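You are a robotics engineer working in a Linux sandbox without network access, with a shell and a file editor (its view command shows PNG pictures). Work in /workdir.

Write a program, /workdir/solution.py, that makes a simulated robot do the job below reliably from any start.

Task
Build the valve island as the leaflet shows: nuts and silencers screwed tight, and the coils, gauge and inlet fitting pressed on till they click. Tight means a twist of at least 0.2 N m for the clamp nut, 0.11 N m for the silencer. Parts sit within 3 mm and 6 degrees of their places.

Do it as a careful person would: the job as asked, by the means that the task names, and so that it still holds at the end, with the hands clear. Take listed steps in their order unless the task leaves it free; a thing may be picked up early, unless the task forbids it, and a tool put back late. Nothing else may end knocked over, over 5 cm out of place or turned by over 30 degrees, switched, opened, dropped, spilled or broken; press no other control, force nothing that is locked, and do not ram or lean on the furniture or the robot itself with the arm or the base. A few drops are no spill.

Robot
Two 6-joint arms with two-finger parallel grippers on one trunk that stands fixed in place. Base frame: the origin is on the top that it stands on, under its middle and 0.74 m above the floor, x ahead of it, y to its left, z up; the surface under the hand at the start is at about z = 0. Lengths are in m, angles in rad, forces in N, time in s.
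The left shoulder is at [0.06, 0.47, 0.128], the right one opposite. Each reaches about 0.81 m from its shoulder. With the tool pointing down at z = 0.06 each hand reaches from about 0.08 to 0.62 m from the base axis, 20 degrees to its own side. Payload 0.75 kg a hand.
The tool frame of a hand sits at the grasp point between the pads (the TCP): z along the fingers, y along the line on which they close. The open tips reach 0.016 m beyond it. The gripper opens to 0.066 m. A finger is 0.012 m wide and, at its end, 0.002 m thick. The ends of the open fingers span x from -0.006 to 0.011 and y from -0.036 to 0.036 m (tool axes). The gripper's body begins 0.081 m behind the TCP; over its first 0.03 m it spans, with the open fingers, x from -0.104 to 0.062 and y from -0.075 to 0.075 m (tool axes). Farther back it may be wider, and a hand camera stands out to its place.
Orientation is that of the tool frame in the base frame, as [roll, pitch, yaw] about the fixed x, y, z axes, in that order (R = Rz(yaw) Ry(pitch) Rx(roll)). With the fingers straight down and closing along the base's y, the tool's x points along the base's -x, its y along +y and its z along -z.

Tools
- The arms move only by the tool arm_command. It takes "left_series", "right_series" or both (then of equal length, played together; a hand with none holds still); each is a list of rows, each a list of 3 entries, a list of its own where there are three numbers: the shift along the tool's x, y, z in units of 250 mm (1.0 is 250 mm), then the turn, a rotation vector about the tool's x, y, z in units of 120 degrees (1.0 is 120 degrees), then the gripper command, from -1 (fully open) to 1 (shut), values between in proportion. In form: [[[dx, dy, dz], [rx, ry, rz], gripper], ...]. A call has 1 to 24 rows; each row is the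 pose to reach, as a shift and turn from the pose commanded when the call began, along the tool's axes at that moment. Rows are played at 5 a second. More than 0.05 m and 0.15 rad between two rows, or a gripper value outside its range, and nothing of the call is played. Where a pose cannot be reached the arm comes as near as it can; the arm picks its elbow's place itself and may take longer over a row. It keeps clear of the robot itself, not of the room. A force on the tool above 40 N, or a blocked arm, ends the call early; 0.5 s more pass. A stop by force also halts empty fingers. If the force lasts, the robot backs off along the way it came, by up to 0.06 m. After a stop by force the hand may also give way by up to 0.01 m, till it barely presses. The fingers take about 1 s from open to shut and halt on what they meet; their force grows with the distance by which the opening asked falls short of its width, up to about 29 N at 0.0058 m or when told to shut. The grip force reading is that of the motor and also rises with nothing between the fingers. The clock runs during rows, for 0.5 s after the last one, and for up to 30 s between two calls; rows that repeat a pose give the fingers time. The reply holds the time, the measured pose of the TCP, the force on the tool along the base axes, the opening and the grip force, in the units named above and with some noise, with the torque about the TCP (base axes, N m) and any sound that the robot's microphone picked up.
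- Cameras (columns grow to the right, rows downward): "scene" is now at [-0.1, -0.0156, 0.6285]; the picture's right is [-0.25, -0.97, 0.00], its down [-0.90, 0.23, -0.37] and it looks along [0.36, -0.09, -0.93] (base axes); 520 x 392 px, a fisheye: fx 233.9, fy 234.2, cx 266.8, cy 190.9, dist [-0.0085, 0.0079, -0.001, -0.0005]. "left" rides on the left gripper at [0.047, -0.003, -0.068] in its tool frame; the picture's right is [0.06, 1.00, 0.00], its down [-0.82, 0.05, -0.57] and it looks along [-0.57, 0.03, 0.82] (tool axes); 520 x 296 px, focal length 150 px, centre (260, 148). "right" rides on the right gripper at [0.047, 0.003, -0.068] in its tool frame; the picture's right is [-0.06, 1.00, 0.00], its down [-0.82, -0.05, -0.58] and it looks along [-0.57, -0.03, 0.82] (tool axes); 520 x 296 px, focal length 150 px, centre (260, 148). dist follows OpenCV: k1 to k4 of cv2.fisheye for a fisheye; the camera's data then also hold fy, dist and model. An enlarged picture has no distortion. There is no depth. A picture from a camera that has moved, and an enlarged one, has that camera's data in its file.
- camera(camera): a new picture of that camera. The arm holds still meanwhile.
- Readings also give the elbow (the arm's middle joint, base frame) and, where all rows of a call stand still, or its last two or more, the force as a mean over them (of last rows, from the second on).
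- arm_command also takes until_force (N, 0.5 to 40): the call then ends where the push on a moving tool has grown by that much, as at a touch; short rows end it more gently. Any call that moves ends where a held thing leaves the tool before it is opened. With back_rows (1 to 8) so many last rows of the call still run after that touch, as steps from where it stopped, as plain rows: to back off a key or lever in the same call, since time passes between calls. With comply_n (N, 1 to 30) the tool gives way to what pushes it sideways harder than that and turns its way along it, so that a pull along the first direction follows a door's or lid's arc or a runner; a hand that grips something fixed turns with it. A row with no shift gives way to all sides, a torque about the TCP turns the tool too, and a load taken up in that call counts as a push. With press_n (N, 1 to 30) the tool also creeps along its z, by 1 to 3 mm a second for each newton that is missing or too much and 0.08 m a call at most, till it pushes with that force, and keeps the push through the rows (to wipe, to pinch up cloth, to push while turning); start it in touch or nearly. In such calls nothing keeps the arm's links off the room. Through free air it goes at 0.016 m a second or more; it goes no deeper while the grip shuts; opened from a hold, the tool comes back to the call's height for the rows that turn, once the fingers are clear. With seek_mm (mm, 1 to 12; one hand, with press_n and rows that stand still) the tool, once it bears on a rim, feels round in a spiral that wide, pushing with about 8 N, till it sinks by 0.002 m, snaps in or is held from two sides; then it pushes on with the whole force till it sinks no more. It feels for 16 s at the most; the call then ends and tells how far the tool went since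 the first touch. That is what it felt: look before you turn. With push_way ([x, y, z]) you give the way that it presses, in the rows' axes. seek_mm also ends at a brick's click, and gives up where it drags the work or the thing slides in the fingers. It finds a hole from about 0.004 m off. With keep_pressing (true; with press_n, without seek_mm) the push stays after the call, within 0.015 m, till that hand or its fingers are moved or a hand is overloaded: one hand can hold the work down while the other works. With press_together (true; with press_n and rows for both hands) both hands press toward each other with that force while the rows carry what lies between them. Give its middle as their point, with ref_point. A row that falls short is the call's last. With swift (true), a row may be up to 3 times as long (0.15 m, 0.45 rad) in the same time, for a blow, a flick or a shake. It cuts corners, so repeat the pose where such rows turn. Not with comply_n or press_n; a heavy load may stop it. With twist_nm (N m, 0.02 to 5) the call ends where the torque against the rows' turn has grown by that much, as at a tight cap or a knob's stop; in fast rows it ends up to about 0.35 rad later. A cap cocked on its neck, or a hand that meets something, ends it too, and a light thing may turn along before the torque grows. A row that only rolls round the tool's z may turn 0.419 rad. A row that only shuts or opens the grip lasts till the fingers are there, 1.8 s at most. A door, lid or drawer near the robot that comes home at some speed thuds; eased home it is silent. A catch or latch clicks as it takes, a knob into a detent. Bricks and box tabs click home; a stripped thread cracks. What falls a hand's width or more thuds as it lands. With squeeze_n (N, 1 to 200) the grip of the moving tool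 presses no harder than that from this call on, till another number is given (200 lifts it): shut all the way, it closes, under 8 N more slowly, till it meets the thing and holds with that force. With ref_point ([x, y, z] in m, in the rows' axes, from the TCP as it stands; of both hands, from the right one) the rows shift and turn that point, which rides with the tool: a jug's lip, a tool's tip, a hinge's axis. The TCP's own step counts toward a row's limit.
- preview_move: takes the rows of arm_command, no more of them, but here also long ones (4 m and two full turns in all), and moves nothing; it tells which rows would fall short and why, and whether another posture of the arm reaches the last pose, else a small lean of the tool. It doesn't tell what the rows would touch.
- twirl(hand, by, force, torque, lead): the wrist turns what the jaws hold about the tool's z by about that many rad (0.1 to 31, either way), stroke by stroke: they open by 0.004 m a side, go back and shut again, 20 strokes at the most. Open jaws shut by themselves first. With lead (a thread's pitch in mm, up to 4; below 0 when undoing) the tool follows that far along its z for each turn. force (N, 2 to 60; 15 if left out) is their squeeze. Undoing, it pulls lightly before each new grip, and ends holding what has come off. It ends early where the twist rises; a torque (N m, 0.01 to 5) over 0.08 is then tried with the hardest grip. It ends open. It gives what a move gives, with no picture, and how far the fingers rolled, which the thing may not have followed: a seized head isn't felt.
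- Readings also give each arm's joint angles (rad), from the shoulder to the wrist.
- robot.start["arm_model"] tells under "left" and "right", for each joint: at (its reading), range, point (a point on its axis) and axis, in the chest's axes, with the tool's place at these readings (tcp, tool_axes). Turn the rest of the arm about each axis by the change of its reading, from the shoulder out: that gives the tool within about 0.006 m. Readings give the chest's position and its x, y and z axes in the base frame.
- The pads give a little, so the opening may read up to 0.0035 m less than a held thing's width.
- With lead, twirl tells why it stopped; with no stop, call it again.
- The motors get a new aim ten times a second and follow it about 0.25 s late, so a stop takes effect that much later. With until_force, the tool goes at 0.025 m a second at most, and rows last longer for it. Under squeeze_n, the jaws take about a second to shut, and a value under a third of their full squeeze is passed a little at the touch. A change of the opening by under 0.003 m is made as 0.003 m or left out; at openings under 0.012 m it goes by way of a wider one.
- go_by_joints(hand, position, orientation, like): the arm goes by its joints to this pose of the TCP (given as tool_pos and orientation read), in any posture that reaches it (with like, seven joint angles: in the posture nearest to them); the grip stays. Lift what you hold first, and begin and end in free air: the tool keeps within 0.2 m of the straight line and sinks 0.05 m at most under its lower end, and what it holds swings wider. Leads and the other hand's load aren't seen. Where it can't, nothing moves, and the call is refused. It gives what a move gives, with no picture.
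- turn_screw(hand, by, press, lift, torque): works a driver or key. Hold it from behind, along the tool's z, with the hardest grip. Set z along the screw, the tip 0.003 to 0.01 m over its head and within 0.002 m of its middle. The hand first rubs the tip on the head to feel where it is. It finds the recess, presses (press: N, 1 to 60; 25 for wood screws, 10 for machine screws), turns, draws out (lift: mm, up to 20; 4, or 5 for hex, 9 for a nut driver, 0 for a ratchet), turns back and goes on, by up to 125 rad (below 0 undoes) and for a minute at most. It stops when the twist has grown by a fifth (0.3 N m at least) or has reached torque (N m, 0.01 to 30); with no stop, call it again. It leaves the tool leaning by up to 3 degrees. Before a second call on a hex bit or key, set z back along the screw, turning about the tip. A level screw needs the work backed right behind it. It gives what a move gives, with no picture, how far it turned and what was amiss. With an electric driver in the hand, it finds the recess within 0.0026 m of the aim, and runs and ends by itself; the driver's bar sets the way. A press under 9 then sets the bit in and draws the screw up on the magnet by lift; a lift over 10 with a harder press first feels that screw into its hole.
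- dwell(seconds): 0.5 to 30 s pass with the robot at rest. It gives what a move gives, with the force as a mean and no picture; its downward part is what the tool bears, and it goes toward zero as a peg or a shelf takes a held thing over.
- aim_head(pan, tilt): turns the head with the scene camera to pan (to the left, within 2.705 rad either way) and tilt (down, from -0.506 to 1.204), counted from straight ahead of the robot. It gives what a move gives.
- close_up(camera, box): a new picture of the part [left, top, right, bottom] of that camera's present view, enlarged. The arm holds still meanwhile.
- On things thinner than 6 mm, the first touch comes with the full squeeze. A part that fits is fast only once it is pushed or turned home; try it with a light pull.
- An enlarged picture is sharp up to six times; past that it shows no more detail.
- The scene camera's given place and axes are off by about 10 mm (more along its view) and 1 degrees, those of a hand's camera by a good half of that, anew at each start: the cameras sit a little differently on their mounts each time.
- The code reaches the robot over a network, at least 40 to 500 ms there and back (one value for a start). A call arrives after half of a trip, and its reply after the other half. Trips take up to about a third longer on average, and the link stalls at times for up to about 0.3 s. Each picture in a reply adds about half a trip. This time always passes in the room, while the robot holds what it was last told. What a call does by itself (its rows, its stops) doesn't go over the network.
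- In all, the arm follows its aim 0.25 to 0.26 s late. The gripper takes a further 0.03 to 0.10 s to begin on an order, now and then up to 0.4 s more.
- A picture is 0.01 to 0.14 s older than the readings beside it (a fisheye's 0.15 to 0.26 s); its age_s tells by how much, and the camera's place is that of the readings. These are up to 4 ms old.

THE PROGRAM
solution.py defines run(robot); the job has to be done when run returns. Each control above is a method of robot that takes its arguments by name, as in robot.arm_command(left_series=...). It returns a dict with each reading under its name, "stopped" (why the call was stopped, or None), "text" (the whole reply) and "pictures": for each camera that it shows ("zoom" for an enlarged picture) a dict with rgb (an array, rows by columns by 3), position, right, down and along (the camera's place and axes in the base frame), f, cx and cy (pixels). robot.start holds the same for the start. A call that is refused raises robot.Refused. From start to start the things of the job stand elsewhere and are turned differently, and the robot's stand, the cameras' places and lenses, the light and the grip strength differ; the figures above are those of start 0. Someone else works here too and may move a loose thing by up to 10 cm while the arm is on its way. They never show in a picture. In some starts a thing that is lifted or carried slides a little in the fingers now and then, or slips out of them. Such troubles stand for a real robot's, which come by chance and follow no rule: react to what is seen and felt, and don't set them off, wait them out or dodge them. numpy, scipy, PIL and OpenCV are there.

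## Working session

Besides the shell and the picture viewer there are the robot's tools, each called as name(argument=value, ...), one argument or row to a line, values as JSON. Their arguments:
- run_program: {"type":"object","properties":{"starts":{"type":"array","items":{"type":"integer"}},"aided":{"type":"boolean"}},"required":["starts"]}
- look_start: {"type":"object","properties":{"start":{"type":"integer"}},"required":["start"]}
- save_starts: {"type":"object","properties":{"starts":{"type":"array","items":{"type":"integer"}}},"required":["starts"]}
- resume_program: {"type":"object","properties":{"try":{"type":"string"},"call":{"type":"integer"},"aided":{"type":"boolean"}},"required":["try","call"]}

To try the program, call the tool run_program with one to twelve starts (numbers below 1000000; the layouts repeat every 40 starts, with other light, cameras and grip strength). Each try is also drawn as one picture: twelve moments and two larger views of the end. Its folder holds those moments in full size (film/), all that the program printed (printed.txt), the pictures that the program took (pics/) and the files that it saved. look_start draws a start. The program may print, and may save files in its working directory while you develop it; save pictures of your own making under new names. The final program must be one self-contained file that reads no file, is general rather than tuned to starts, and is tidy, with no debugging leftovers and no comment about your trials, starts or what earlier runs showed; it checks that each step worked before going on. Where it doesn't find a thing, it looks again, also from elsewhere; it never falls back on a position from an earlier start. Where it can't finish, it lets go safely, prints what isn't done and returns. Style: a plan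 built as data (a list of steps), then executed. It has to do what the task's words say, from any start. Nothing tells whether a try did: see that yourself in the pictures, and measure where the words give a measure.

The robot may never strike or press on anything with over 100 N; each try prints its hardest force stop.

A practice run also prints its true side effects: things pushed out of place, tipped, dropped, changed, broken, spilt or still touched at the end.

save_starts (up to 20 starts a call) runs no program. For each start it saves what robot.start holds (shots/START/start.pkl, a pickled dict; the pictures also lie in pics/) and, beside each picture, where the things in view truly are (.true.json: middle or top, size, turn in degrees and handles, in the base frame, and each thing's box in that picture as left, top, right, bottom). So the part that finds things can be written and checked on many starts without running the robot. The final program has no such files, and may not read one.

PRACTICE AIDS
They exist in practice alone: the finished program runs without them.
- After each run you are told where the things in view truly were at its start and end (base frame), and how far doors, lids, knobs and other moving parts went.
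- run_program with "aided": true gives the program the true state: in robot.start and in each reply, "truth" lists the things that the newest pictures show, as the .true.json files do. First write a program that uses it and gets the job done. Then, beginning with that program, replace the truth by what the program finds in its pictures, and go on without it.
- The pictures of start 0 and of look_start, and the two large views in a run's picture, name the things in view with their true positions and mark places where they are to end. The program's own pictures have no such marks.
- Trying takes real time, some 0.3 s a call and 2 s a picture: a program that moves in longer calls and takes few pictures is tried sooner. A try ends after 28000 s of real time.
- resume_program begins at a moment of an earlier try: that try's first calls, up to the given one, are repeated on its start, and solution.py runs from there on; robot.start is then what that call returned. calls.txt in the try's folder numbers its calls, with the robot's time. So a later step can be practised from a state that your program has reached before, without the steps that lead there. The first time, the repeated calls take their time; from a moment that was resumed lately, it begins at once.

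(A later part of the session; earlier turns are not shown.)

```bash
cd /workdir; cat src/40_vision.py
```

```text
# ---------------------------------------------------------------- pictures and model fitting

NO_SOLIDS = np.zeros((0, FACES, 4))
LOOSE = np.array([0.05, 0.05, 0.05, 0.5, 0.5, 0.5])


def ramp(x, zero, one):
    return np.clip((x - zero) / (one - zero), 0, 1)


def chroma(rgb):
    """Red and blue against green, as logarithms, and the brightness."""
    smooth = cv2.GaussianBlur(rgb.astype(np.float32), (0, 0), 0.8) + 4
    return np.log(smooth[..., 0] / smooth[..., 1]), np.log(smooth[..., 2] / smooth[..., 1]), smooth.max(2)


def colour_gains(rgb):
    """Gains that take the colour cast out of a camera, judged by the teal bench."""
    red, blue, light = chroma(rgb)
    bench = (red < -0.2) & (np.abs(blue) < 0.2) & (light > 50)
    if bench.mean() < 0.05:
        return np.ones(3)
    cast = np.array([0.7 * (np.median(red[bench]) + 0.38), 0, np.median(blue[bench]) + 0.01])
    return np.exp(-np.clip(cast, -0.1, 0.1))


class View:
    """A pinhole picture and the camera's pose."""

    def __init__(self, rgb, f, centre, T):
        self.rgb, self.f, self.centre, self.T = rgb, f, np.asarray(centre, float), T
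        self.size = np.array(rgb.shape[1::-1])
        self.up = EZ
        self.cache = {}

    @staticmethod
    def of(picture, gains, T=None):
        rgb = picture["rgb"] * gains.astype(np.float32)
        return View(rgb, picture["f"], (picture["cx"] - 0.5, picture["cy"] - 0.5), camera_pose(picture) if T is None else T)

    def at(self, T):
        """The same picture with the camera's pose given anew."""
        view = View(self.rgb, self.f, self.centre, T)
        view.cache, view.up = self.cache, T[:3, :3] @ self.T[:3, :3].T @ self.up
        return view

    def halved(self):
        if "half" not in self.cache:
            w, h = self.size // 2
            rgb = cv2.resize(self.rgb[:2 * h, :2 * w], (w, h), interpolation=cv2.INTER_AREA)
            self.cache["half"] = View(rgb, self.f / 2, (self.centre - 0.5) / 2, self.T)
        return self.cache["half"].at(self.T)

    def coarse(self, point, grain):
        """The picture, shrunk until a pixel at the point is about as large as the grain."""
        view = self
        while view.scale(point) * grain > 1.45:
            view = view.halved()
        return view

    @property
    def eye(self):
        return self.T[:3, 3]

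    def scale(self, point):
        """Pixels per metre at the point."""
        return self.f / max((point - self.eye) @ self.T[:3, 2], 0.02)

    def project(self, points):
        local = (points - self.eye) @ self.T[:3, :3]
        return np.where(local[..., 2:] > 5e-3, local[..., :2] / np.maximum(local[..., 2:], 5e-3) * self.f + self.centre, -1e4)

    def shows(self, uv, margin=3):
        return ((uv >= margin) & (uv <= self.size - 1 - margin)).all(-1)

    def ray(self, uv):
        return self.T[:3, :3] @ np.r_[(np.asarray(uv) - self.centre) / self.f, 1]

    def hit(self, uv, height):
        ray = self.ray(uv)
        return self.eye + ray * (height - self.eye[2]) / min(ray[2], -1e-3)

    def turned(self, R, f, centre, size):
        """What a camera in the same place would see with other axes; NaN where this one saw nothing."""
        def matrix(f, c):
            return np.array([[f, 0, c[0]], [0, f, c[1]], [0, 0, 1]])
        H = matrix(self.f, self.centre) @ self.T[:3, :3].T @ R @ np.linalg.inv(matrix(f, centre))
        rgb = cv2.warpPerspective(self.rgb, H, tuple(int(s) for s in size), flags=cv2.INTER_LINEAR | cv2.WARP_INVERSE_MAP,
                                  borderValue=(np.nan,) * 3)
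        return View(rgb, f, centre, pose(R, self.eye))

    def facing(self, point, grain, half):
        """A small view straight at the point, with pixels of the given size there."""
        R = swing(self.T[:3, 2], unit(point - self.eye)) @ self.T[:3, :3]
        return self.coarse(point, grain).turned(R, norm(point - self.eye) / grain, (half, half), (2 * half + 1,) * 2)

    @property
    def tone(self):
        if "tone" not in self.cache:
            self.cache["tone"] = cv2.GaussianBlur(16 * np.sqrt(self.rgb + 6), (0, 0), 0.7)
        return self.cache["tone"]

    @property
    def paints(self):
        """For each paint, how well every pixel agrees with it."""
        if "paints" not in self.cache:
            red, blue, light = chroma(self.rgb)
            is_blue, is_red = ramp(blue, 0.18, 0.36), ramp(red, 0.55, 0.85)
            warm = ramp(red, -0.36, -0.18) * (1 - is_red)
            brass = warm * ramp(blue, -0.25, -0.45)
            sinter = ramp(red, 0.0, 0.12) * (1 - is_red) * ramp(blue, -0.1, -0.22) * (1 - 0.7 * ramp(blue, -0.6, -0.9))
            green = ramp(blue, -0.18, -0.32) * ramp(red, -0.3, -0.45)
            grey = ramp(red, -0.2, -0.09) * ramp(red, 0.35, 0.2) * ramp(np.abs(blue + 0.05), 0.28, 0.18)
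            dark = ramp(light, 62, 38) * (1 - is_blue) * (1 - is_red) * (1 - brass)
            black = np.maximum(dark, grey * (0.3 + 0.7 * ramp(light, 105, 65)))
            steel = grey * ramp(light, 40, 75)
            self.cache["paints"] = np.nan_to_num(np.array([is_blue, is_red, brass, sinter, green, black, steel]), nan=0.3)
        return self.cache["paints"]

    def paint_at(self, paint, uv):
        pixel = np.clip(np.rint(uv), 0, self.size - 1).astype(int)
        return self.paints[paint.astype(int), pixel[..., 1], pixel[..., 0]]

    def edge_maps(self):
        """For eight directions, how near every pixel is to an edge that runs that way."""
        gx, gy = cv2.Sobel(self.tone, -1, 1, 0) / 4, cv2.Sobel(self.tone, -1, 0, 1) / 4
        xx, xy, yy = (gx * gx).sum(2), (gx * gy).sum(2), (gy * gy).sum(2)
        energy = xx + yy + 1e-6
        strength, maps = ramp(np.sqrt(energy), 4, 22), []
        for a in np.arange(8) * np.pi / 4:
            along = np.clip(((xx - yy) * np.cos(a) + 2 * xy * np.sin(a)) / energy, 0, 1)
            maps.append(cv2.GaussianBlur(np.nan_to_num(strength * along ** 3, nan=0.3).astype(np.float32), (0, 0), 0.7))
        return np.array(maps)


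def camera_pose(picture):
    u, _, v = np.linalg.svd(np.array([picture["right"], picture["down"], picture["along"]]).T)
    return pose(u @ v, picture["position"])


def visible(shape, T, view, blockers=NO_SOLIDS, most=None):
    """The edge and skin samples of a placed shape that a view's camera can see, in the shape's frame."""
    back = inv(T)
    eye, up, blockers, result = apply(back, view.eye), back[:3, :3] @ view.up, moved_solids(blockers, back), []
    for rows, limit in ((shape.outline(eye, up), most), (shape.surface(eye, up), most or 400)):
        if limit and len(rows) > limit:
            rows = rows[(np.arange(limit) * 0.6180339887 % 1 * len(rows)).astype(int)]
        rows = rows[~hidden(shape.solid, eye, rows[:, :3])]
        result.append(rows[~hidden(blockers, eye, rows[:, :3], 0.3 * MM)])
    return result


def trace(view, T, edges):
    """Edge samples in a picture: pixel, normal (outward at the outline), whether on the outline, whether shown."""
    points = apply(T, edges[:, :3])
    uv = view.project(points)
    along, out = (view.project(points + 1e-4 * edges[:, k:k + 3] @ T[:3, :3].T) - uv for k in (3, 6))
    normal = unit(along)[:, ::-1] * (1, -1)
    normal *= np.where((normal * out).sum(1) < 0, -1, 1)[:, None]
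    return uv, normal, np.abs(edges[:, 6:9]).sum(1) > 0, view.shows(uv)


def match_edges(view, T, edges, reach):
    """The picture's edge that is likeliest for each sample: samples, pixel, normal, offset, strength."""
    uv, normal, border, shown = trace(view, T, edges)
    edges, uv, normal, border = edges[shown], uv[shown], normal[shown], border[shown]
    if not len(edges):
        return edges, uv, normal, np.zeros(0), np.zeros(0)
    steps = np.arange(-np.ceil(reach) - 1, np.ceil(reach) + 1.1, 0.5)
    grid, along = uv[:, None] + normal[:, None] * steps[:, None], normal[:, None, ::-1] * (1, -1)
    lines = [cv2.remap(view.tone, (grid + k * along).astype(np.float32), None, cv2.INTER_LINEAR,
                       borderMode=cv2.BORDER_REPLICATE) for k in (-1.2, 0, 1.2)]
    profile = np.nan_to_num(sum(lines) / 3)
    slope = np.linalg.norm(profile[:, 2:] - profile[:, :-2], axis=2)
    askew = np.linalg.norm(np.nan_to_num(lines[2] - lines[0]), axis=2)[:, 2:-2] / 2.4
    before, here, after = slope[:, :-2], slope[:, 1:-1], slope[:, 2:]
    strength = ramp(here, 3, 13) * ramp(askew / (here + 1e-6), 0.9, 0.4) * (here >= after) * (here > before)
    paint = edges[:, 10:11]
    inner, outer = (view.paint_at(paint, grid[:, 2:-2] + k * normal[:, None]) for k in (-1.8, 1.8))
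    speckled = (paint == SINTER) * 0.4
    merit = strength * (1 + here / 120) * np.where(border[:, None], 0.6 - speckled + (0.4 + speckled) * (inner - outer).clip(-0.5), 1)
    best = (merit * np.exp(-0.5 * (steps[2:-2] / (0.7 * reach)) ** 2)).argmax(1)
    pick = np.arange(len(best)), best
    offset = steps[2:-2][best] + (0.25 * (before - after) / np.minimum(before - 2 * here + after, -1e-6))[pick].clip(-0.3, 0.3)
    return edges, uv + normal * offset[:, None], normal, offset, strength[pick] * (merit[pick] > 0)


@dataclass
class Fit:
    T: np.ndarray
    score: float
    edges: float = 0.0
    seen: float = 0.0                       # the length of edge in sight, mm
    information: np.ndarray = field(default=None, repr=False)


def refine(views, shape, T, reaches, spread=LOOSE, blockers=NO_SOLIDS, pivot=None, expected=None):
    """Moves a shape until its edges lie on those of the pictures, which share one camera pose.

    reaches are search widths in mm; spread tells how far the pose may stray from the expected one,
    along and about the axes in which the camera's pose is given; pivot is a point of the shape.
    """
    pivot = shape.edge[:, :3].mean(0) if pivot is None else pivot
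    expected = T if expected is None else expected
    stiffness, information = np.diag(1 / np.asarray(spread) ** 2), np.zeros((6, 6))
    if shape.rolls:
        across = np.eye(3) - np.outer(T[:3, 2], T[:3, 2])
        stiffness[3:, 3:] = across @ stiffness[3:, 3:] @ across + 20 * np.eye(3)
    for stage, reach in enumerate(reaches):
        if stage in (0, 2):
            edges, skin = visible(shape, T, views[0], blockers)
        matches, middle = [], apply(T, pivot)
        for view in views:
            view = view.coarse(middle, reach * MM / 3.5)
            scale = view.scale(middle) * MM
            matches.append((view, max(1.5, reach * scale), np.hypot(0.4, 0.12 * scale), match_edges(view, T, edges, max(1.5, reach * scale))))
        for tightness in (0.6, 0.45, 0.33):
            middle = apply(T, pivot)
            information, pull = np.zeros((6, 6)), np.zeros(6)
            for view, width, noise, (used, target, normal, _, strength) in matches:
                points = apply(T, used[:, :3])
                local = (points - view.eye) @ view.T[:3, :3]
                depth = np.maximum(local[:, 2:], 5e-3)
                error = ((view.project(points) - target) * normal).sum(1)
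                way = np.c_[normal, -(normal * local[:, :2]).sum(1) / depth[:, 0]] * view.f / depth @ view.T[:3, :3].T
                J = np.c_[way, np.cross(points - middle, way)]
                weight = strength * used[:, 9] / 6 / noise ** 2 / (1 + (error / max(1.5 * noise, tightness * width)) ** 2) ** 2
                information += J.T * weight @ J
                pull += J.T @ (weight * error)
            stray = np.r_[middle - apply(expected, pivot), rotvec(T[:3, :3] @ expected[:3, :3].T)]
            step = -np.linalg.solve(information + stiffness, pull + stiffness @ stray)
            T = shift(*(middle + step[:3])) @ pose(rot(step[3:])) @ shift(*-middle) @ T
    fit = judge(views[-1], T, edges, skin, apply(T, pivot))
    fit.score *= 0.5 + 0.5 * ramp(fit.seen, 15, 70)
    fit.information = information
    return fit


def judge(view, T, edges, skin, middle):
    """How well a picture bears out a pose, by edges, by colour and by the lack of that colour all round."""
    view = view.coarse(middle, 0.35 * MM)
    slack = max(0.9, 0.45 * MM * view.scale(middle))
    used, uv, normal, offset, strength = match_edges(view, T, edges, 2 * slack)
    pixels = view.project(apply(T, skin[:, :3]))
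    shown = view.shows(pixels)
    if len(used) < 8:
        return Fit(T, 0.0)
    sharp = np.average(strength * np.exp(-0.5 * (offset / slack) ** 2), weights=used[:, 9])
    colour = np.average(view.paint_at(skin[shown, 4], pixels[shown]), weights=skin[shown, 3]) if shown.any() else 0
    border = np.abs(used[:, 6:9]).sum(1) > 0
    spill = np.average(view.paint_at(used[:, 10], uv + 3 * slack * normal), weights=used[:, 9] * border + 1e-9)
    return Fit(T, 0.6 * sharp + 0.4 * colour - 0.15 * spill, sharp, used[:, 9].sum())


def sweep(view, shape, poses, middle, reach, grain, blockers=NO_SOLIDS, best=5):
    """Slides each pose across the line of sight; returns the best as (score, pose, new line of sight)."""
    radius = max(np.linalg.norm(apply(poses[0], shape.edge[:, :3]) - middle, axis=1).max(), 0.01)
    steps = int(np.ceil(reach / grain))
    half = int(1.15 * radius / grain) + 4
    small = view.facing(middle, grain, half + steps)
    maps = np.concatenate([small.edge_maps(), small.paints]).astype(np.float32)
    windows = np.lib.stride_tricks.sliding_window_view(maps, (2 * steps + 1,) * 2, (1, 2))
    found = []
    for T in poses:
        edges, skin = visible(shape, T, view, blockers, most=130)
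        if len(edges) < 10 or not len(skin):
            continue
        uv, normal, border, _ = trace(small, T, edges)
        way = np.rint(np.arctan2(normal[:, 1], normal[:, 0]) * 8 / np.pi) % 8
        layers = np.r_[way, 8 + skin[:, 4], 8 + edges[border, 10]].astype(int)
        pixels = np.vstack([uv, small.project(apply(T, skin[:, :3])), (uv + 2.5 * normal)[border]])
        x, y = np.clip(np.rint(pixels - steps), 0, 2 * half).astype(int).T
        weights = np.concatenate([k * w / (w.sum() + 1e-9) for k, w in ((0.6, edges[:, 9]), (0.4, skin[:, 3]), (-0.15, edges[border, 9]))])
        scores = np.tensordot(weights.astype(np.float32), windows[layers, y, x], 1)
        row, column = np.unravel_index(scores.argmax(), scores.shape)
        found.append((scores.max(), T, small.ray((column + half, row + half))))
    return sorted(found, key=lambda item: -item[0])[:best]


ON_SUPPORT = np.array([0.05, 0.05, 2 * MM, 1.2 * DEG, 1.2 * DEG, 1.0])
LEANING = np.array([0.05, 0.05, 4 * MM, 12 * DEG, 12 * DEG, 1.0])


def locate(views, shape, pivot, poses, reach, grain, spread=ON_SUPPORT, blockers=NO_SOLIDS, best=5, finest=0.6, level=EZ):
    """The best fit among poses that may each be off by the reach, within the plane whose normal is level."""
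    middle = np.mean([apply(T, pivot) for T in poses], 0)
    fits, eye = [Fit(poses[0], 0.0)], views[0].eye
    for _, T, ray in sweep(views[0], shape, poses, middle, reach, grain, blockers, best):
        was = apply(T, pivot)
        ray = swing(unit(middle - eye), unit(ray)) @ (was - eye)
        move = eye + ray * ((was - eye) @ level) / (ray @ level + 1e-9) - was
        if norm(move) < 4 * reach + 0.01:
            reaches = np.geomspace(3 * grain / MM, finest, 4)
            fits.append(refine(views[-1:], shape, shift(*move) @ T, reaches, spread, blockers, pivot))
    if shape.rolls and len(fits) > 1:
        T = max(fits, key=lambda fit: fit.score).T
        fits += [refine(views[-1:], shape, T @ spin(k * 15 * DEG), reaches[1:], spread, blockers, pivot) for k in (-1, 1, 2)]
    return max(fits, key=lambda fit: fit.score)


def resting_poses(kind, view, pixel, floor, grain, rests):
    """Every way a part may rest on a level support with its middle at the pixel."""
    poses = []
    for down in rests:
        upright = abs(down[2]) > 0.999
        period = 2 * np.pi / (kind.turns if upright else 1 + kind.flips)
        count = max(1, int(np.ceil(period * kind.radius / (4.5 * grain))))
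        height = apply(kind.resting(down, 0, (0, 0, floor)), kind.centre)[2]
        spot = view.hit(pixel, height) * (1, 1, 0) + EZ * floor
        poses += [kind.resting(down, period * k / count, spot) for k in range(count)]
    return poses


def grain_for(kind):
    return max(0.9 * MM, kind.radius / 32)


def locate_resting(views, kind, pixel, floor, reach, blockers, finest=0.6):
    """The best fit of a part near the pixel; the way it usually rests is preferred a little."""
    grain, fits = grain_for(kind), []
    for rests, handicap in ((kind.rests[:1], 0.0), (kind.rests[1:], 0.05)):
        poses = resting_poses(kind, views[0], pixel, floor, grain, rests)
        fits.append(locate(views, kind.shape, kind.centre, poses, reach, grain, ON_SUPPORT, blockers, 3, finest))
        fits[-1].score -= handicap
        if fits[0].score > 0.85:
            break
    return max(fits, key=lambda fit: fit.score)


def locate_tumbled(views, kind, pixel, floor, reach, blockers, finest=0.6):
    """The best fit of a part that may lean on something in any way."""
    k = np.arange(200 if kind.shape.rolls else 160) + 0.5
    z, around = 1 - 2 * k / len(k), k * np.pi * (3 - np.sqrt(5))
    directions = np.c_[np.sqrt(1 - z * z) * np.cos(around), np.sqrt(1 - z * z) * np.sin(around), z]
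    if kind.shape.rolls:
        axes = [swing(EZ, direction) for direction in directions]
    else:
        sector = (around % (2 * np.pi) < 2 * np.pi / kind.turns + 0.2) & ((z < 0.1) | (not kind.flips))
        axes = [rot(EZ * yaw) @ swing(down, -EZ) for down in directions[sector] for yaw in np.arange(20) * 18 * DEG]
    poses = []
    for R in axes:
        height = floor - ((kind.corners - kind.centre) @ R[2]).min()
        poses.append(pose(R, views[0].hit(pixel, height) - R @ kind.centre))
    fit = locate(views, kind.shape, kind.centre, poses, reach, 1.3 * grain_for(kind), LEANING, blockers, 10, finest)
    fit.score -= 0.05
    return fit


def search_island(view, shape, expected, blockers):
    """Finds the manifold in a wide picture although the camera's pose may be off by some degrees."""
    small, steps, found = view.halved(), 16, []
    maps = np.pad(small.edge_maps(), ((0, 0), (steps, steps), (steps, steps)))
    windows = np.lib.stride_tricks.sliding_window_view(maps, (2 * steps + 1,) * 2, (1, 2))
    for rise, yaw in itertools.product(np.linspace(-0.02, 0.02, 5), np.linspace(-4.5, 4.5, 7) * DEG):
        T = shift(z=rise) @ expected @ spin(yaw)
        uv, normal, _, shown = trace(small, T, visible(shape, T, view, blockers, most=350)[0])
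        if shown.any():
            way = np.rint(np.arctan2(normal[shown, 1], normal[shown, 0]) * 8 / np.pi).astype(int) % 8
            x, y = np.rint(uv[shown]).astype(int).T
            scores = windows[way, y, x].sum(0) / (len(x) + 20)
            offset = np.array(np.unravel_index(scores.argmax(), scores.shape))[::-1] - steps
            turn = swing(unit(small.ray(uv[shown].mean(0))), unit(small.ray(uv[shown].mean(0) + offset)))
            found.append((scores.max(), shift(*view.eye) @ pose(turn) @ shift(*-view.eye) @ T))

    def best(starts, reaches):
        return max((refine([view], shape, T, reaches, LOOSE, blockers, np.zeros(3)) for T in starts), key=lambda fit: fit.edges)

    fit = best([expected] + [T for _, T in sorted(found, key=lambda item: -item[0])[:4]], (10, 7, 4.5, 3, 2, 1.3))
    for slides in (np.linspace(-0.024, 0.024, 9), np.linspace(-0.006, 0.006, 5)):
        fit = best([fit.T @ shift(x) for x in slides], (3.5, 3, 2.2, 1.6, 1.2, 1))
    return fit


def read_dial(view, kind, T):
    """The pose of a part, turned so that its x lies along its needle if it shows one."""
    if not kind.dial or unit(view.eye - apply(T, 2 * kind.centre)) @ T[:3, 2] < 0.4:
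        return T
    spokes = circle(360)[:, None] * np.linspace(3.5, 9.5, 9)[:, None] * MM + kind.centre * 2
    uv = view.project(apply(T, spokes)).astype(np.float32)
    light = cv2.remap(view.tone, uv, None, cv2.INTER_LINEAR, borderMode=cv2.BORDER_REPLICATE).mean((1, 2))
    darkness = sum(np.roll(np.roll(light, 10) + np.roll(light, -10) - 2 * light, k) for k in (-2, -1, 0, 1, 2))
    return T @ spin(darkness.argmax() * DEG)
```

```bash
cd /workdir; cat src/50_bench.py
```

```text
# ---------------------------------------------------------------- the bench as it is believed to be

SHOULDERS = {"left": np.array([0.06, 0.47, 0.128]), "right": np.array([0.06, -0.47, 0.128])}
FROM_ABOVE = np.array([[0.0, -1, 0], [-1, 0, 0], [0, 0, -1]])
PLAN_CORNER, PLAN_SIZE = np.array([0.76, 0.78]), (1560, 880)
LEAST_SCORE = 0.5


def robot_shape():
    feet = Shape(8).round(53, 0, 12, BLACK).round(42, 12, 60, BLACK)
    for shoulder in SHOULDERS.values():
        feet.round(106, 0, 20, BLACK, shoulder[:2] / MM).round(66, 20, 165, BLACK, shoulder[:2] / MM)
        feet.box((110, 110), 0, 70, BLACK, shoulder[:2] / MM - (130, 0))
    return Shape.union([(feet, np.eye(4)), (Shape(8).round(26, 50, 520, BLACK), spin(-14 * DEG, EY))])


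ROBOT = robot_shape()
STRAY = Shape(4).round(10, 0, 20, BLACK)


def plan_view(views):
    """Pictures from one place, joined as seen from straight above with a millimetre per pixel on the bench."""
    eye = views[0].eye
    centre = (PLAN_CORNER - eye[:2])[::-1] / MM
    rgb = np.full((*PLAN_SIZE[::-1], 3), np.nan, np.float32)
    for view in views:
        inner = View(view.rgb[2:-2, 2:-2], view.f, view.centre - 2, view.T)
        tile = inner.turned(FROM_ABOVE, eye[2] / MM, centre, PLAN_SIZE).rgb
        rgb = np.where(np.isnan(rgb), tile, rgb)
    return View(rgb, eye[2] / MM, centre, pose(FROM_ABOVE, eye))


def silhouette(view, pieces, T=np.eye(4), grow=0):
    """The pixels that convex pieces cover."""
    mask = np.zeros(view.rgb.shape[:2], np.uint8)
    for corners in pieces:
        uv = view.project(apply(T, corners))
        uv = uv[(np.abs(uv) < 9e3).all(1)]
        if len(uv) > 2:
            hull = cv2.convexHull(np.rint(uv).astype(np.int32))
            cv2.fillConvexPoly(mask, hull, 1)
            if grow:
                cv2.polylines(mask, [hull], True, 1, 2 * grow)
    return mask > 0


def bench_top(plan):
    """The pixels within the outline of the bench's teal top, and those of them that show something else."""
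    red, blue, light = chroma(plan.rgb)
    teal, top = (red < -0.19) & (np.abs(blue) < 0.16), np.zeros(light.shape, np.uint8)
    patches = blobs(opened(teal & (light > 45), 9), 1500)
    if patches:
        cv2.fillConvexPoly(top, cv2.convexHull(np.vstack(patches).astype(np.int32)), 1)
        teal &= light > 0.45 * np.median(light[teal])
    top = (cv2.erode(top, np.ones((7, 7))) > 0) & np.isfinite(light)
    return top, top & ~teal


def blobs(mask, least):
    """The connected patches of a mask as arrays of pixels, largest first."""
    count, labels, stats, _ = cv2.connectedComponentsWithStats(mask.astype(np.uint8))
    patches = []
    for i in sorted(range(1, count), key=lambda i: -stats[i, 4]):
        x, y, w, h, area = stats[i]
        if area >= least:
            patches.append(np.argwhere(labels[y:y + h, x:x + w] == i)[:, ::-1] + (x, y))
    return patches


def opened(mask, width):
    return cv2.morphologyEx(mask.astype(np.uint8), cv2.MORPH_OPEN, np.ones((width, width), np.uint8)) > 0


def levelled(T, height):
    return pose(rot(EZ * np.arctan2(T[1, 0], T[0, 0])), (T[0, 3], T[1, 3], height))


class Bench:
    """Fixtures and parts; the holder, the rack and installed parts are kept in the manifold's frame."""

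    def __init__(self):
        self.manifold = self.holder = self.rack = None
        self.leaflet = Shape()
        self.loose, self.installed = [], []
        self.refuted = []       # (kind, place) where a close look showed no such part
        self.strays = []        # places of things that were noticed but not recognised

    def fixtures(self):
        return [(MANIFOLD, self.manifold), (HOLDER, self.manifold @ self.holder), (RACK, self.manifold @ self.rack)]

    def members(self, without=None):
        """Everything but the robot's arms, as (shape, pose) pairs."""
        return (self.fixtures() + [(ROBOT, np.eye(4)), (self.leaflet, np.eye(4))]
                + [(STRAY, shift(*place)) for place in self.strays]
                + [(p.kind.shape, p.T) for p in self.loose if p is not without]
                + [(p.kind.shape, self.manifold @ p.T) for p in self.installed if p is not without])

    def solids(self, near, reach, without=None, skip=None):
        """The pieces that may hide something near a point."""
        solids = np.concatenate([moved_solids(s.solid, T) for s, T in self.members(without) if s is not skip])
        return solids[(solids[..., :3] @ near - solids[..., 3]).max(1) < reach]

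    def cloud(self, without=None):
        return np.vstack([apply(T, shape.cloud) for shape, T in self.members(without)])

    def missing(self):
        """How many parts of each kind are not accounted for."""
        return {kind: sum(step.kind is kind for step in PLAN) - sum(p.kind is kind for p in self.installed + self.loose)
                for kind in KINDS.values()}

    def island(self):
        """The manifold with what is installed on it, as one shape."""
        return Shape.union([(MANIFOLD, np.eye(4))] + [(p.kind.shape, p.T) for p in self.installed])

    def floors(self, view, pixel):
        """The heights of the supports that a thing seen at the pixel may rest on."""
        heights = []
        for shape, T in self.fixtures():
            point = view.hit(pixel, T[2, 3] + 8 * MM) - EZ * 12 * MM
            if distance_to(shape.solid[:1], apply(inv(T), [point]))[0] < 6 * MM:
                heights.append(T[2, 3])
        return heights + [0.0]

    def find_fixtures(self, plan):
        """Finds the manifold with the seal rack and the holder beside it; returns its pose as the camera has it."""
        steel, fits = opened(plan.paints[STEEL] > 0.5, 9), []
        for patch in blobs(steel, 9000):
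            middle, size, angle = cv2.minAreaRect(patch.astype(np.float32))
            if 250 < max(size) < 450 and 50 < min(size) < 170:
                yaw = -np.pi / 2 - angle * DEG + np.pi / 2 * (size[0] < size[1])
                spot = plan.hit(middle, MANIFOLD_TOP * MM)
                for half in (0, np.pi):
                    poses = [pose(rot(EZ * (yaw + half + k * DEG)), spot) for k in range(-9, 10)]
                    fit = locate([plan], MANIFOLD, np.zeros(3), poses, 0.05, 2 * MM, 3 * ON_SUPPORT, finest=1.2)
                    seals = silhouette(plan, [cuboid((-0.45, -0.18), (-0.08, 0.08), (0,))], fit.T)
                    fits.append((fit.score + 0.1 * ramp((plan.paints[GREEN][seals] > 0.5).sum(), 500, 2000), fit.T))
        if not fits or max(score for score, _ in fits) < LEAST_SCORE:
            return None
        T = max(fits, key=lambda item: item[0])[1]
        for name, shape, side, top in (("holder", HOLDER, 1, HOLDER_TOP), ("rack", RACK, -1, RACK_TOP)):
            guess = T @ shift(side * 0.315, -0.02, (top - MANIFOLD_TOP) * MM)
            fit = locate([plan], shape, np.zeros(3), [guess], 0.06, 2 * MM, 4 * ON_SUPPORT, finest=1.2)
            agrees = norm((fit.T - guess)[:2, 3]) < 0.02
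            setattr(self, name, inv(T) @ (guess if agrees or fit.score < LEAST_SCORE else fit.T))
        self.manifold = np.eye(4)
        whole = Shape.union(self.fixtures())
        seen = refine([plan], whole, T, (10, 7, 5, 3, 2, 1.2), [0.02] * 3 + [1.5 * DEG] * 2 + [1], pivot=np.zeros(3)).T
        self.manifold = levelled(seen, MANIFOLD_TOP * MM)
        return seen

    def find_leaflet(self, plan):
        """The leaflet leans back from its foot; it counts as a wall that is somewhat steeper."""
        pale = cv2.morphologyEx((plan.paints[STEEL] * (plan.rgb[..., 1] > 110) > 0.5).astype(np.uint8), cv2.MORPH_CLOSE, np.ones((5, 5)))
        pale = opened(pale, 7) & bench_top(plan)[0] & ~silhouette(plan, MANIFOLD.pieces, self.manifold, 10)
        for patch in blobs(pale, 10000)[:1]:
            hull = cv2.approxPolyDP(cv2.convexHull(patch.astype(np.int32)), 8, True)[:, 0]
            corners = np.array([plan.hit(pixel, 0) for pixel in hull])
            sides = [(a, b) for a, b in zip(corners, np.roll(corners, -1, 0)) if norm(b - a) > 0.2]
            if sides:
                a, b = min(sides, key=lambda side: norm(side[0] + side[1]))
                back = unit(np.cross(b - a, EZ))
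                back *= np.sign(back @ a)
                up = np.cos(15 * DEG) * EZ + np.sin(15 * DEG) * back
                wall = Shape(10).box((max(norm(b - a) / MM, 430), 10), 0, 320, STEEL, (0, 4))
                self.leaflet = Shape.union([(wall, pose(np.c_[np.cross(back, EZ), np.cross(up, np.cross(back, EZ)), up], (a + b) / 2))])

    def find_parts(self, plan, view, covered=()):
        """Adds the missing parts that a picture shows; returns where it shows other things that lie about.

        plan is the picture as seen from above; covered holds convex pieces that block the view.
        """
        top, other = bench_top(plan)
        furniture = ROBOT.pieces + self.leaflet.pieces + list(covered)
        free, clear = (top & ~silhouette(plan, furniture, grow=grow) for grow in (3, 16))
        for part in self.loose + [Part(p.kind, self.manifold @ p.T) for p in self.installed]:
            free &= ~silhouette(plan, part.kind.shape.pieces, part.T, 3)
        plain = ~silhouette(plan, Shape.union(self.fixtures()).pieces, grow=2)
        deck = silhouette(plan, [cuboid((-0.153, 0.153), (-0.032, 0.032), (0,))], self.manifold)
        things = (other & plain) | (plan.paints[:BLACK] > 0.5).any(0) | opened(deck & (plan.paints[BLACK] > 0.7), 13)
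        tried = []
        for stage in range(4):
            wanted, candidates = self.missing(), []
            leftovers = [patch.mean(0) for patch in lumps(things & free & clear)]
            for kind in (k for k in KINDS.values() if wanted[k] > 0):
                for pixel in seeds((plan.paints[kind.paint] > 0.5) & things & free, kind) if stage < 2 else leftovers:
                    if not any(k is kind and again == (stage == 3) and norm(pixel - p) < 5 for k, p, again in tried):
                        tried.append((kind, pixel, stage == 3))
                        candidates += self.guesses(view, kind, view.project(plan.hit(pixel, 0)), tumbled=stage == 3)
            while candidates:
                merits = [merit_of(plan, part, things & free, plain & free) if wanted[part.kind] > 0 else 0 for part in candidates]
                part = candidates[np.argmax(merits)]
                if max(merits) < LEAST_SCORE - 0.06 * (stage > 1):
                    break
                self.loose.append(part)
                wanted[part.kind] -= 1
                free &= ~silhouette(plan, part.kind.shape.pieces, part.T, 3)
                candidates = [p for p, merit in zip(candidates, merits) if merit > 0.3 and p is not part]
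        return [plan.hit(patch.mean(0), 0.01) * (1, 1, 0) for patch in lumps(things & free & clear)]

    def guesses(self, view, kind, pixel, tumbled):
        """The best fits of a part at a pixel, one for each support that it may lie on."""
        parts = []
        for floor in self.floors(view, pixel):
            blockers = self.solids(view.hit(pixel, floor), 0.07 + kind.radius)
            search = locate_tumbled if tumbled else locate_resting
            fit = search([view], kind, pixel, floor, max(0.45 * kind.radius, 0.018), blockers, 1.2)
            sight = apply(fit.T, kind.centre) - view.eye
            T = shift(*(sight * (floor - kind.lowest(fit.T)) / sight[2])) @ fit.T
            buried = (distance_to(blockers, apply(T, kind.cloud[::7]) + EZ * 3 * MM) < -2 * MM).mean() > 0.15
            if not buried and not any(k is kind and norm(apply(T, kind.centre) - place) < 0.012 for k, place in self.refuted):
                parts.append(Part(kind, T, fit.score))
        return parts


def merit_of(plan, part, things, plain):
    """A fit's score, corrected by how well the part's outline matches what lies on the bench."""
    uv = plan.project(apply(part.T, part.kind.corners))
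    (left, top), (right, bottom) = np.clip([uv.min(0) - 8, uv.max(0) + 8], 0, plan.size).astype(int)
    window = np.s_[top:bottom, left:right]
    if part.score < 0.3 or min(right - left, bottom - top) < 12:
        return 0.0
    crop = View(plan.rgb[window], plan.f, plan.centre - (left, top), plan.T)
    inside, near = (silhouette(crop, part.kind.shape.pieces, part.T, grow) for grow in (0, 5))
    common = (inside & things[window]).sum()
    if common < 0.3 * inside.sum() + 1:
        return 0.0
    skin = visible(part.kind.shape, part.T, plan)[1]
    x, y = np.clip(np.rint(plan.project(apply(part.T, skin[:, :3]))), 0, plan.size - 1).astype(int).T
    agreement = np.average(things[y, x] | ~plain[y, x], weights=skin[:, 3]) * common / (near & things[window]).sum()
    return part.score + 0.4 * (agreement - 0.75) + 0.04 * np.log(part.kind.radius / 0.025)


def lumps(mask):
    """The patches of a mask that are about the size of a part."""
    return [patch for patch in blobs(opened(mask, 6), 110) if len(patch) < 5000][:12]


def seeds(mask, kind):
    """Pixels around which a part of this kind may lie, from the patches of its colour."""
    mask = opened(cv2.morphologyEx(mask.astype(np.uint8), cv2.MORPH_CLOSE, np.ones((3, 3))), 2 if kind.area < 200 else 4)
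    pixels = []
    for patch in blobs(mask, 0.25 * kind.area):
        length = max(cv2.minAreaRect(patch.astype(np.float32))[1]) * MM
        if len(patch) > 12 * kind.area or length < 0.4 * kind.radius * (kind.area > 200):
            continue
        groups = [patch]
        if length > 3 * kind.radius:
            along = (patch - patch.mean(0)) @ np.linalg.svd(patch - patch.mean(0), full_matrices=False)[2][0]
            groups = np.array_split(patch[np.argsort(along)], 2)
        pixels += [group.mean(0) for group in groups]
    return pixels[:14]
```

```bash
cd /workdir; cat src/60_arm.py
```

```text
# ---------------------------------------------------------------- the robot

FULL_OPENING = 0.066
STICTION = np.array([3.0, 13.0, 6.5, 3.5, 4.0, 3.5]) * 1e-3      # how far a joint trails its aim, rad
LEAD_SHARE = np.array([0.85, 0.9, 0.8, 0.85, 0.3, 0.8])
ERROR_SPREAD = np.r_[[0.05] * 6, [0.015] * 3, [0.005] * 3, [0.012] * 3]  # joint offsets, sag, camera mount


class Setback(Exception):
    """A move or a check went wrong; the step can be tried again."""


class Link:
    """The robot's controls and its latest readings."""

    def __init__(self, robot):
        self.robot = robot
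        self.readings, self.sounds = dict(robot.start), ""
        self.gains = {name: colour_gains(picture["rgb"]) for name, picture in robot.start["pictures"].items()}

    def call(self, control, **arguments):
        try:
            reply = getattr(self.robot, control)(**arguments)
        except self.robot.Refused as refusal:
            raise Setback(f"{control} was refused: {refusal}") from refusal
        self.readings.update(reply)
        self.sounds += f" {reply.get('heard', '')}"
        DEV.call(control, arguments, reply)  #dev
        return reply

    def picture(self, camera, box=None):
        if box is None:
            return self.call("camera", camera=camera)["pictures"][camera]
        return self.call("close_up", camera=camera, box=[float(v) for v in box])["pictures"]["zoom"]


@dataclass
class Sighting:
    """A known thing as a hand's camera saw it, kept to learn the arm's errors from."""
    joints: np.ndarray      # None for the hand's own fingers
    seen: np.ndarray        # the thing's pose in the camera's frame
    pivot: np.ndarray
    weight: np.ndarray


class Arm:
    """One arm with its hand and camera. Poses that go in and out are true ones, not the motors' readings."""

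    def __init__(self, link, side):
        self.link, self.side, self.shoulder = link, side, SHOULDERS[side]
        self.errors = np.zeros(len(ERROR_SPREAD))
        self.sightings = []
        self.grip = FULL_OPENING
        self.aim = self.read = self.reading()
        self.slack = np.zeros(6)
        self.drift = np.eye(4)      # how far off its camera last saw the manifold
        self.lens = link.robot.start["pictures"][side]
        self.mounts = [inv(self.read) @ camera_pose(self.lens)]
        self.stated_mount = self.mounts[0]
        self.fresh = False

    def reading(self):
        r = self.link.readings
        return pose(Rotation.from_euler("xyz", r[self.side + "_orientation"]).as_matrix(), r[self.side + "_tool_pos"])

    @property
    def opening(self):
        return self.link.readings[self.side + "_opening"]

    @property
    def twist(self):
        """The torque with which the hand turns what it holds clockwise."""
        return -float(np.dot(self.link.readings[self.side + "_wrist_torque"], self.read[:3, 2]))

    @property
    def joints(self):
        return self.joints_of(self.read)

    def joints_of(self, T):
        wrist = T[:3, 3] - HAND * T[:3, 2] - self.shoulder
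        excess = max(0.0, norm(wrist) - (UPPER + FORE - 1e-5))
        return inverse(self.shoulder, shift(*(-excess * unit(wrist))) @ T)

    def deviation(self, q, errors=None):
        """By how much the joints truly stand off their readings."""
        e = self.errors if errors is None else errors
        pitch = q[..., 1] + q[..., 2] - np.pi / 2
        result = e[:6] + 0 * q
        result[..., 1] += e[6] * (np.sin(q[..., 1] + ELBOW_SET) - 0.6)
        result[..., 3] += e[7] * np.sin(q[..., 3]) * np.sin(q[..., 4])
        result[..., 4] += e[8] * np.cos(pitch + q[..., 4])
        return result

    def tool_at(self, q, errors=None):
        return forward(self.shoulder, q + self.deviation(q, errors))

    @property
    def tool(self):
        return self.tool_at(self.joints)

    def mount(self, errors=None):
        return self.stated_mount @ twist((self.errors if errors is None else errors)[9:])

    def solve(self, T):
        """The joint readings at which the tool truly has this pose, or these poses."""
        q = inverse(self.shoulder, T)
        return q - self.deviation(q - self.errors[:6])

    def effort(self, T):
        """How awkward it is to hold these poses; infinite where the arm cannot."""
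        q = self.solve(T)
        room = np.minimum(q - JOINT_LOW, JOINT_HIGH - q)
        bend = q[..., 2] + min(self.errors[2], 0)
        fine = (room > 0.07).all(-1) & (bend > 0.5) & (q[..., 4] > 0.35) & (np.abs(q[..., 0]) < 2.3) & (np.abs(q[..., 3]) < 1.5)
        return np.where(fine, 2 * ramp(bend, 1.0, 0.4) + ramp(room.min(-1), 0.3, 0) + 0.1 * np.abs(q[..., 5]), np.inf)

    # -- moving

    def rows(self, aims):
        grip = float(np.clip(1 - 2 * self.grip / FULL_OPENING, -1, 1))
        steps = [untwist(inv(self.aim) @ T) for T in aims]
        return {self.side + "_series": [[(s[:3] / 0.25).tolist(), (s[3:] / (120 * DEG)).tolist(), grip] for s in steps]}

    def play(self, aims, **options):
        """Sends poses as the motors count them; returns the last reply."""
        for first in range(0, len(aims), 24):
            batch = aims[first:first + 24]
            reply = self.link.call("arm_command", **self.rows(batch), **options)
            self.aim, self.read, self.fresh = batch[-1], self.reading(), True
            if reply["stopped"] or "press_n" in options or "out of reach" in reply["text"]:
                self.resume()
                break
        return reply

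    def resume(self):
        """Takes up the pose in which a stop or one of the robot's own routines has left the arm."""
        self.aim = self.read = self.reading()
        self.slack = np.zeros(6)

    def between(self, stops, pace):
        """Rows that lead through joint angles at a share of the top speed, and slow down at the end."""
        aims, start = [], self.joints_of(self.aim)
        for end in stops:
            probes = [forward(self.shoulder, start + (end - start) * t) for t in np.linspace(0, 1, 5)]
            longest = np.max([gap(a, b) for a, b in zip(probes, probes[1:])], 0) * 4
            count = int(max(longest[0] / 0.046, longest[1] / 0.138, np.abs(end - start).max() / 0.16) / pace) + 1
            shares = np.arange(1, count + 1) / count
            if end is stops[-1] and longest[0] / count > 5 * MM:
                shares = np.r_[shares[:-1], 1 - 0.4 / count, 1 - 0.12 / count, 1]
            aims += [forward(self.shoulder, start + (end - start) * t) for t in shares]
            start = end
        return aims

    def run(self, stops, pace=1.0, hold=0, free=True, **options):
        """Goes through joint readings, with the aim led by as much as the joints will trail."""
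        led, before, lead = [], self.joints, self.slack
        for q in stops:
            change, before = q - before, q
            lead = np.where(np.abs(change) > 4e-4, np.sign(change) * STICTION * LEAD_SHARE, lead)
            led.append(q + lead)
        aims = self.between(led, pace)
        reply = self.play(aims + aims[-1:] * hold, **options)
        if reply["stopped"] and free:
            raise Setback(f"the {self.side} arm was stopped: {reply['stopped']}")
        if free:
            far = (np.abs(change) > 3 * STICTION) & (np.arange(6) != 4) & (self.aim is aims[-1])
            lag = np.clip(self.joints_of(self.aim) - self.joints, -STICTION, STICTION)
            self.slack = np.where(far, np.sign(change) * STICTION, lag)
            self.aim = forward(self.shoulder, self.joints + self.slack)
        return reply

    def straight(self, start, end):
        """Joint readings along a straight line of the tool; the first step is short, to take up the slack."""
        distance, angle = gap(start, end)
        count = int(max(distance / 0.035, angle / 0.3)) + 1
        shares = np.arange(1, count + 1) / count
        turn = rotvec(start[:3, :3].T @ end[:3, :3])
        stops = [self.solve(pose(start[:3, :3] @ rot(turn * t), start[:3, 3] + (end - start)[:3, 3] * t))
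                 for t in (np.r_[1.5 * MM / distance, shares] if distance > 4 * MM else shares)]
        if np.isnan(stops).any():
            raise Setback(f"the {self.side} arm cannot reach there")
        return stops

    def line(self, T, pace=0.5, **options):
        return self.run(self.straight(self.tool, T), pace, **options)

    def settle(self, T, point=(0, 0, 0), across=0.4 * MM, along=1.0 * MM, yaw=0.5 * DEG, tries=5):
        """Brings a point that rides with the tool to where it is at pose T; the light joints do the fine work."""
        for attempt in range(tries + 1):
            q, tool = self.joints, self.tool
            lever = tool[:3, :3] @ point
            error = np.r_[apply(T, point) - apply(tool, point), rotvec(T[:3, :3] @ tool[:3, :3].T)]
            coarse = abs(error[2]) > along or norm(error[3:5]) > 1.0 * DEG
            if attempt == tries or not coarse and norm(error[:2]) < across and abs(error[5]) < yaw:
                return error
            J = forward(self.shoulder, q + self.deviation(q), True)[1]
            J[:3] += np.cross(J[3:].T, lever).T
            weights = 1 / np.array([0.1 * MM, 0.1 * MM, 0.3 * MM if coarse else 1.0, 0.5 * DEG, 0.5 * DEG, 0.1 * DEG])
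            used = np.array([True, coarse, coarse, True, True, True])
            step = np.zeros(6)
            step[used] = np.linalg.lstsq(J[:, used] * weights[:, None], error * weights, rcond=None)[0]
            self.run([q + step], pace=0.1, hold=3)

    def set_grip(self, opening, rows=1):
        self.grip = min(opening, FULL_OPENING)
        return self.play([self.aim] * rows)

    # -- seeing

    def look(self, around=None):
        """A picture with the camera's true pose; enlarged to the given points, if any."""
        box = None
        if around is not None:
            wide = View.of(self.lens, np.ones(3), self.tool @ self.mount())
            uv = np.clip(wide.project(around), 0, wide.size)
            size = np.clip((np.ptp(uv, axis=0) / wide.size).max() * 1.1, 0.17, 1) * wide.size
            corner = np.clip((uv.min(0) + uv.max(0) - size) / 2, 0, wide.size - size)
            box = (*corner, *(corner + size))
        picture = self.link.picture(self.side, box)
        if self.fresh and len(self.mounts) < 30:
            self.mounts.append(inv(self.read) @ camera_pose(picture))
            self.stated_mount = self.mounts[0] @ twist(np.median([untwist(inv(self.mounts[0]) @ M) for M in self.mounts], 0))
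        self.read, self.fresh = camera_pose(picture) @ inv(self.stated_mount), False
        return View.of(picture, self.link.gains[self.side], self.tool @ self.mount())

    def pieces(self):
        """The hand and the links as convex pieces."""
        _, _, elbow, wrist = forward(self.shoulder, self.joints, True)
        return ([apply(self.tool, corners) for corners in hand_pieces(self.opening)]
                + [np.vstack([ball(end, 0.04), ball(elbow, 0.04)]) for end in (self.shoulder, wrist)])

    def fingers(self):
        return moved_solids(finger_solids(self.opening), self.tool)

    def note(self, view, fit, pivot, of_fingers=False):
        """Keeps a good fit of the manifold or of the fingers for the next calibration."""
        floor = np.array([0.25 * MM] * 3 + [0.1 * DEG] * 3) * (1 if of_fingers else 1.6)
        spread = np.linalg.inv(fit.information + np.diag(1 / LOOSE ** 2)) + np.diag(floor ** 2)
        weight = np.linalg.cholesky(np.linalg.inv(spread)).T
        self.sightings.append(Sighting(None if of_fingers else self.joints, inv(view.T) @ fit.T, pivot, weight))

    def misfits(self, errors, manifold):
        result, mount = [errors / ERROR_SPREAD], self.mount(errors)
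        for s in self.sightings:
            known = np.eye(4) if s.joints is None else manifold
            T = (np.eye(4) if s.joints is None else self.tool_at(s.joints, errors)) @ mount @ s.seen
            turn = cv2.Rodrigues(T[:3, :3] @ known[:3, :3].T)[0].ravel()
            result.append(s.weight @ np.r_[apply(T, s.pivot) - apply(known, s.pivot), turn])
        return np.concatenate(result)

    def study_fingers(self, view):
        """Learns from the fingertips in a picture how the camera truly sits on the hand."""
        view, shape, tips = view.at(self.mount()), finger_edges(self.opening), EZ * 0.012
        shape.skin = table_of(np.array(mirrored([[0.004, self.opening / 2 + 0.004, 0]]))[:, 0], unit(EX - EZ), 1, BLACK)
        fit = locate([view], shape, tips, [shift(*(view.eye - tips) * k) for k in (-0.1, -0.05, 0, 0.05, 0.1)],
                     0.014, 1.2 * MM, [0.01] * 3 + [0.8 * DEG] * 3, finest=0.8, level=unit(view.eye - tips))
        DEV.show("fingers", view, shape, fit)  #dev
        if fit.edges > 0.55:
            self.note(view, fit, tips, of_fingers=True)


def calibrate(arms, manifold):
    """Fits the arms' errors and the manifold's place to all sightings; returns the manifold's pose."""
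    n = len(ERROR_SPREAD)

    def placed(x):
        return pose(rot(EZ * x[-1]) @ manifold[:3, :3], manifold[:3, 3] + x[-4:-1])

    def misfits(x):
        level = (manifold[2, 3] + x[-2] - MANIFOLD_TOP * MM) / (0.5 * MM)
        return np.concatenate([arm.misfits(x[k * n:k * n + n], placed(x)) for k, arm in enumerate(arms)]
                              + [[level], x[-4:] / (0.015, 0.015, 1, 0.02)])

    start = np.concatenate([arm.errors for arm in arms] + [np.zeros(4)])
    x = least_squares(misfits, start, x_scale=0.01, loss="soft_l1", f_scale=2, max_nfev=15).x
    for k, arm in enumerate(arms):
        arm.errors = x[k * n:k * n + n]
    DEV.say("calibrated", *[np.r_[a.errors[:9] / DEG, a.errors[9:12] / MM, a.errors[12:] / DEG] for a in arms], DEV.mmdeg(placed(x)), "rms", misfits(x).std())  #dev
    return placed(x)
```

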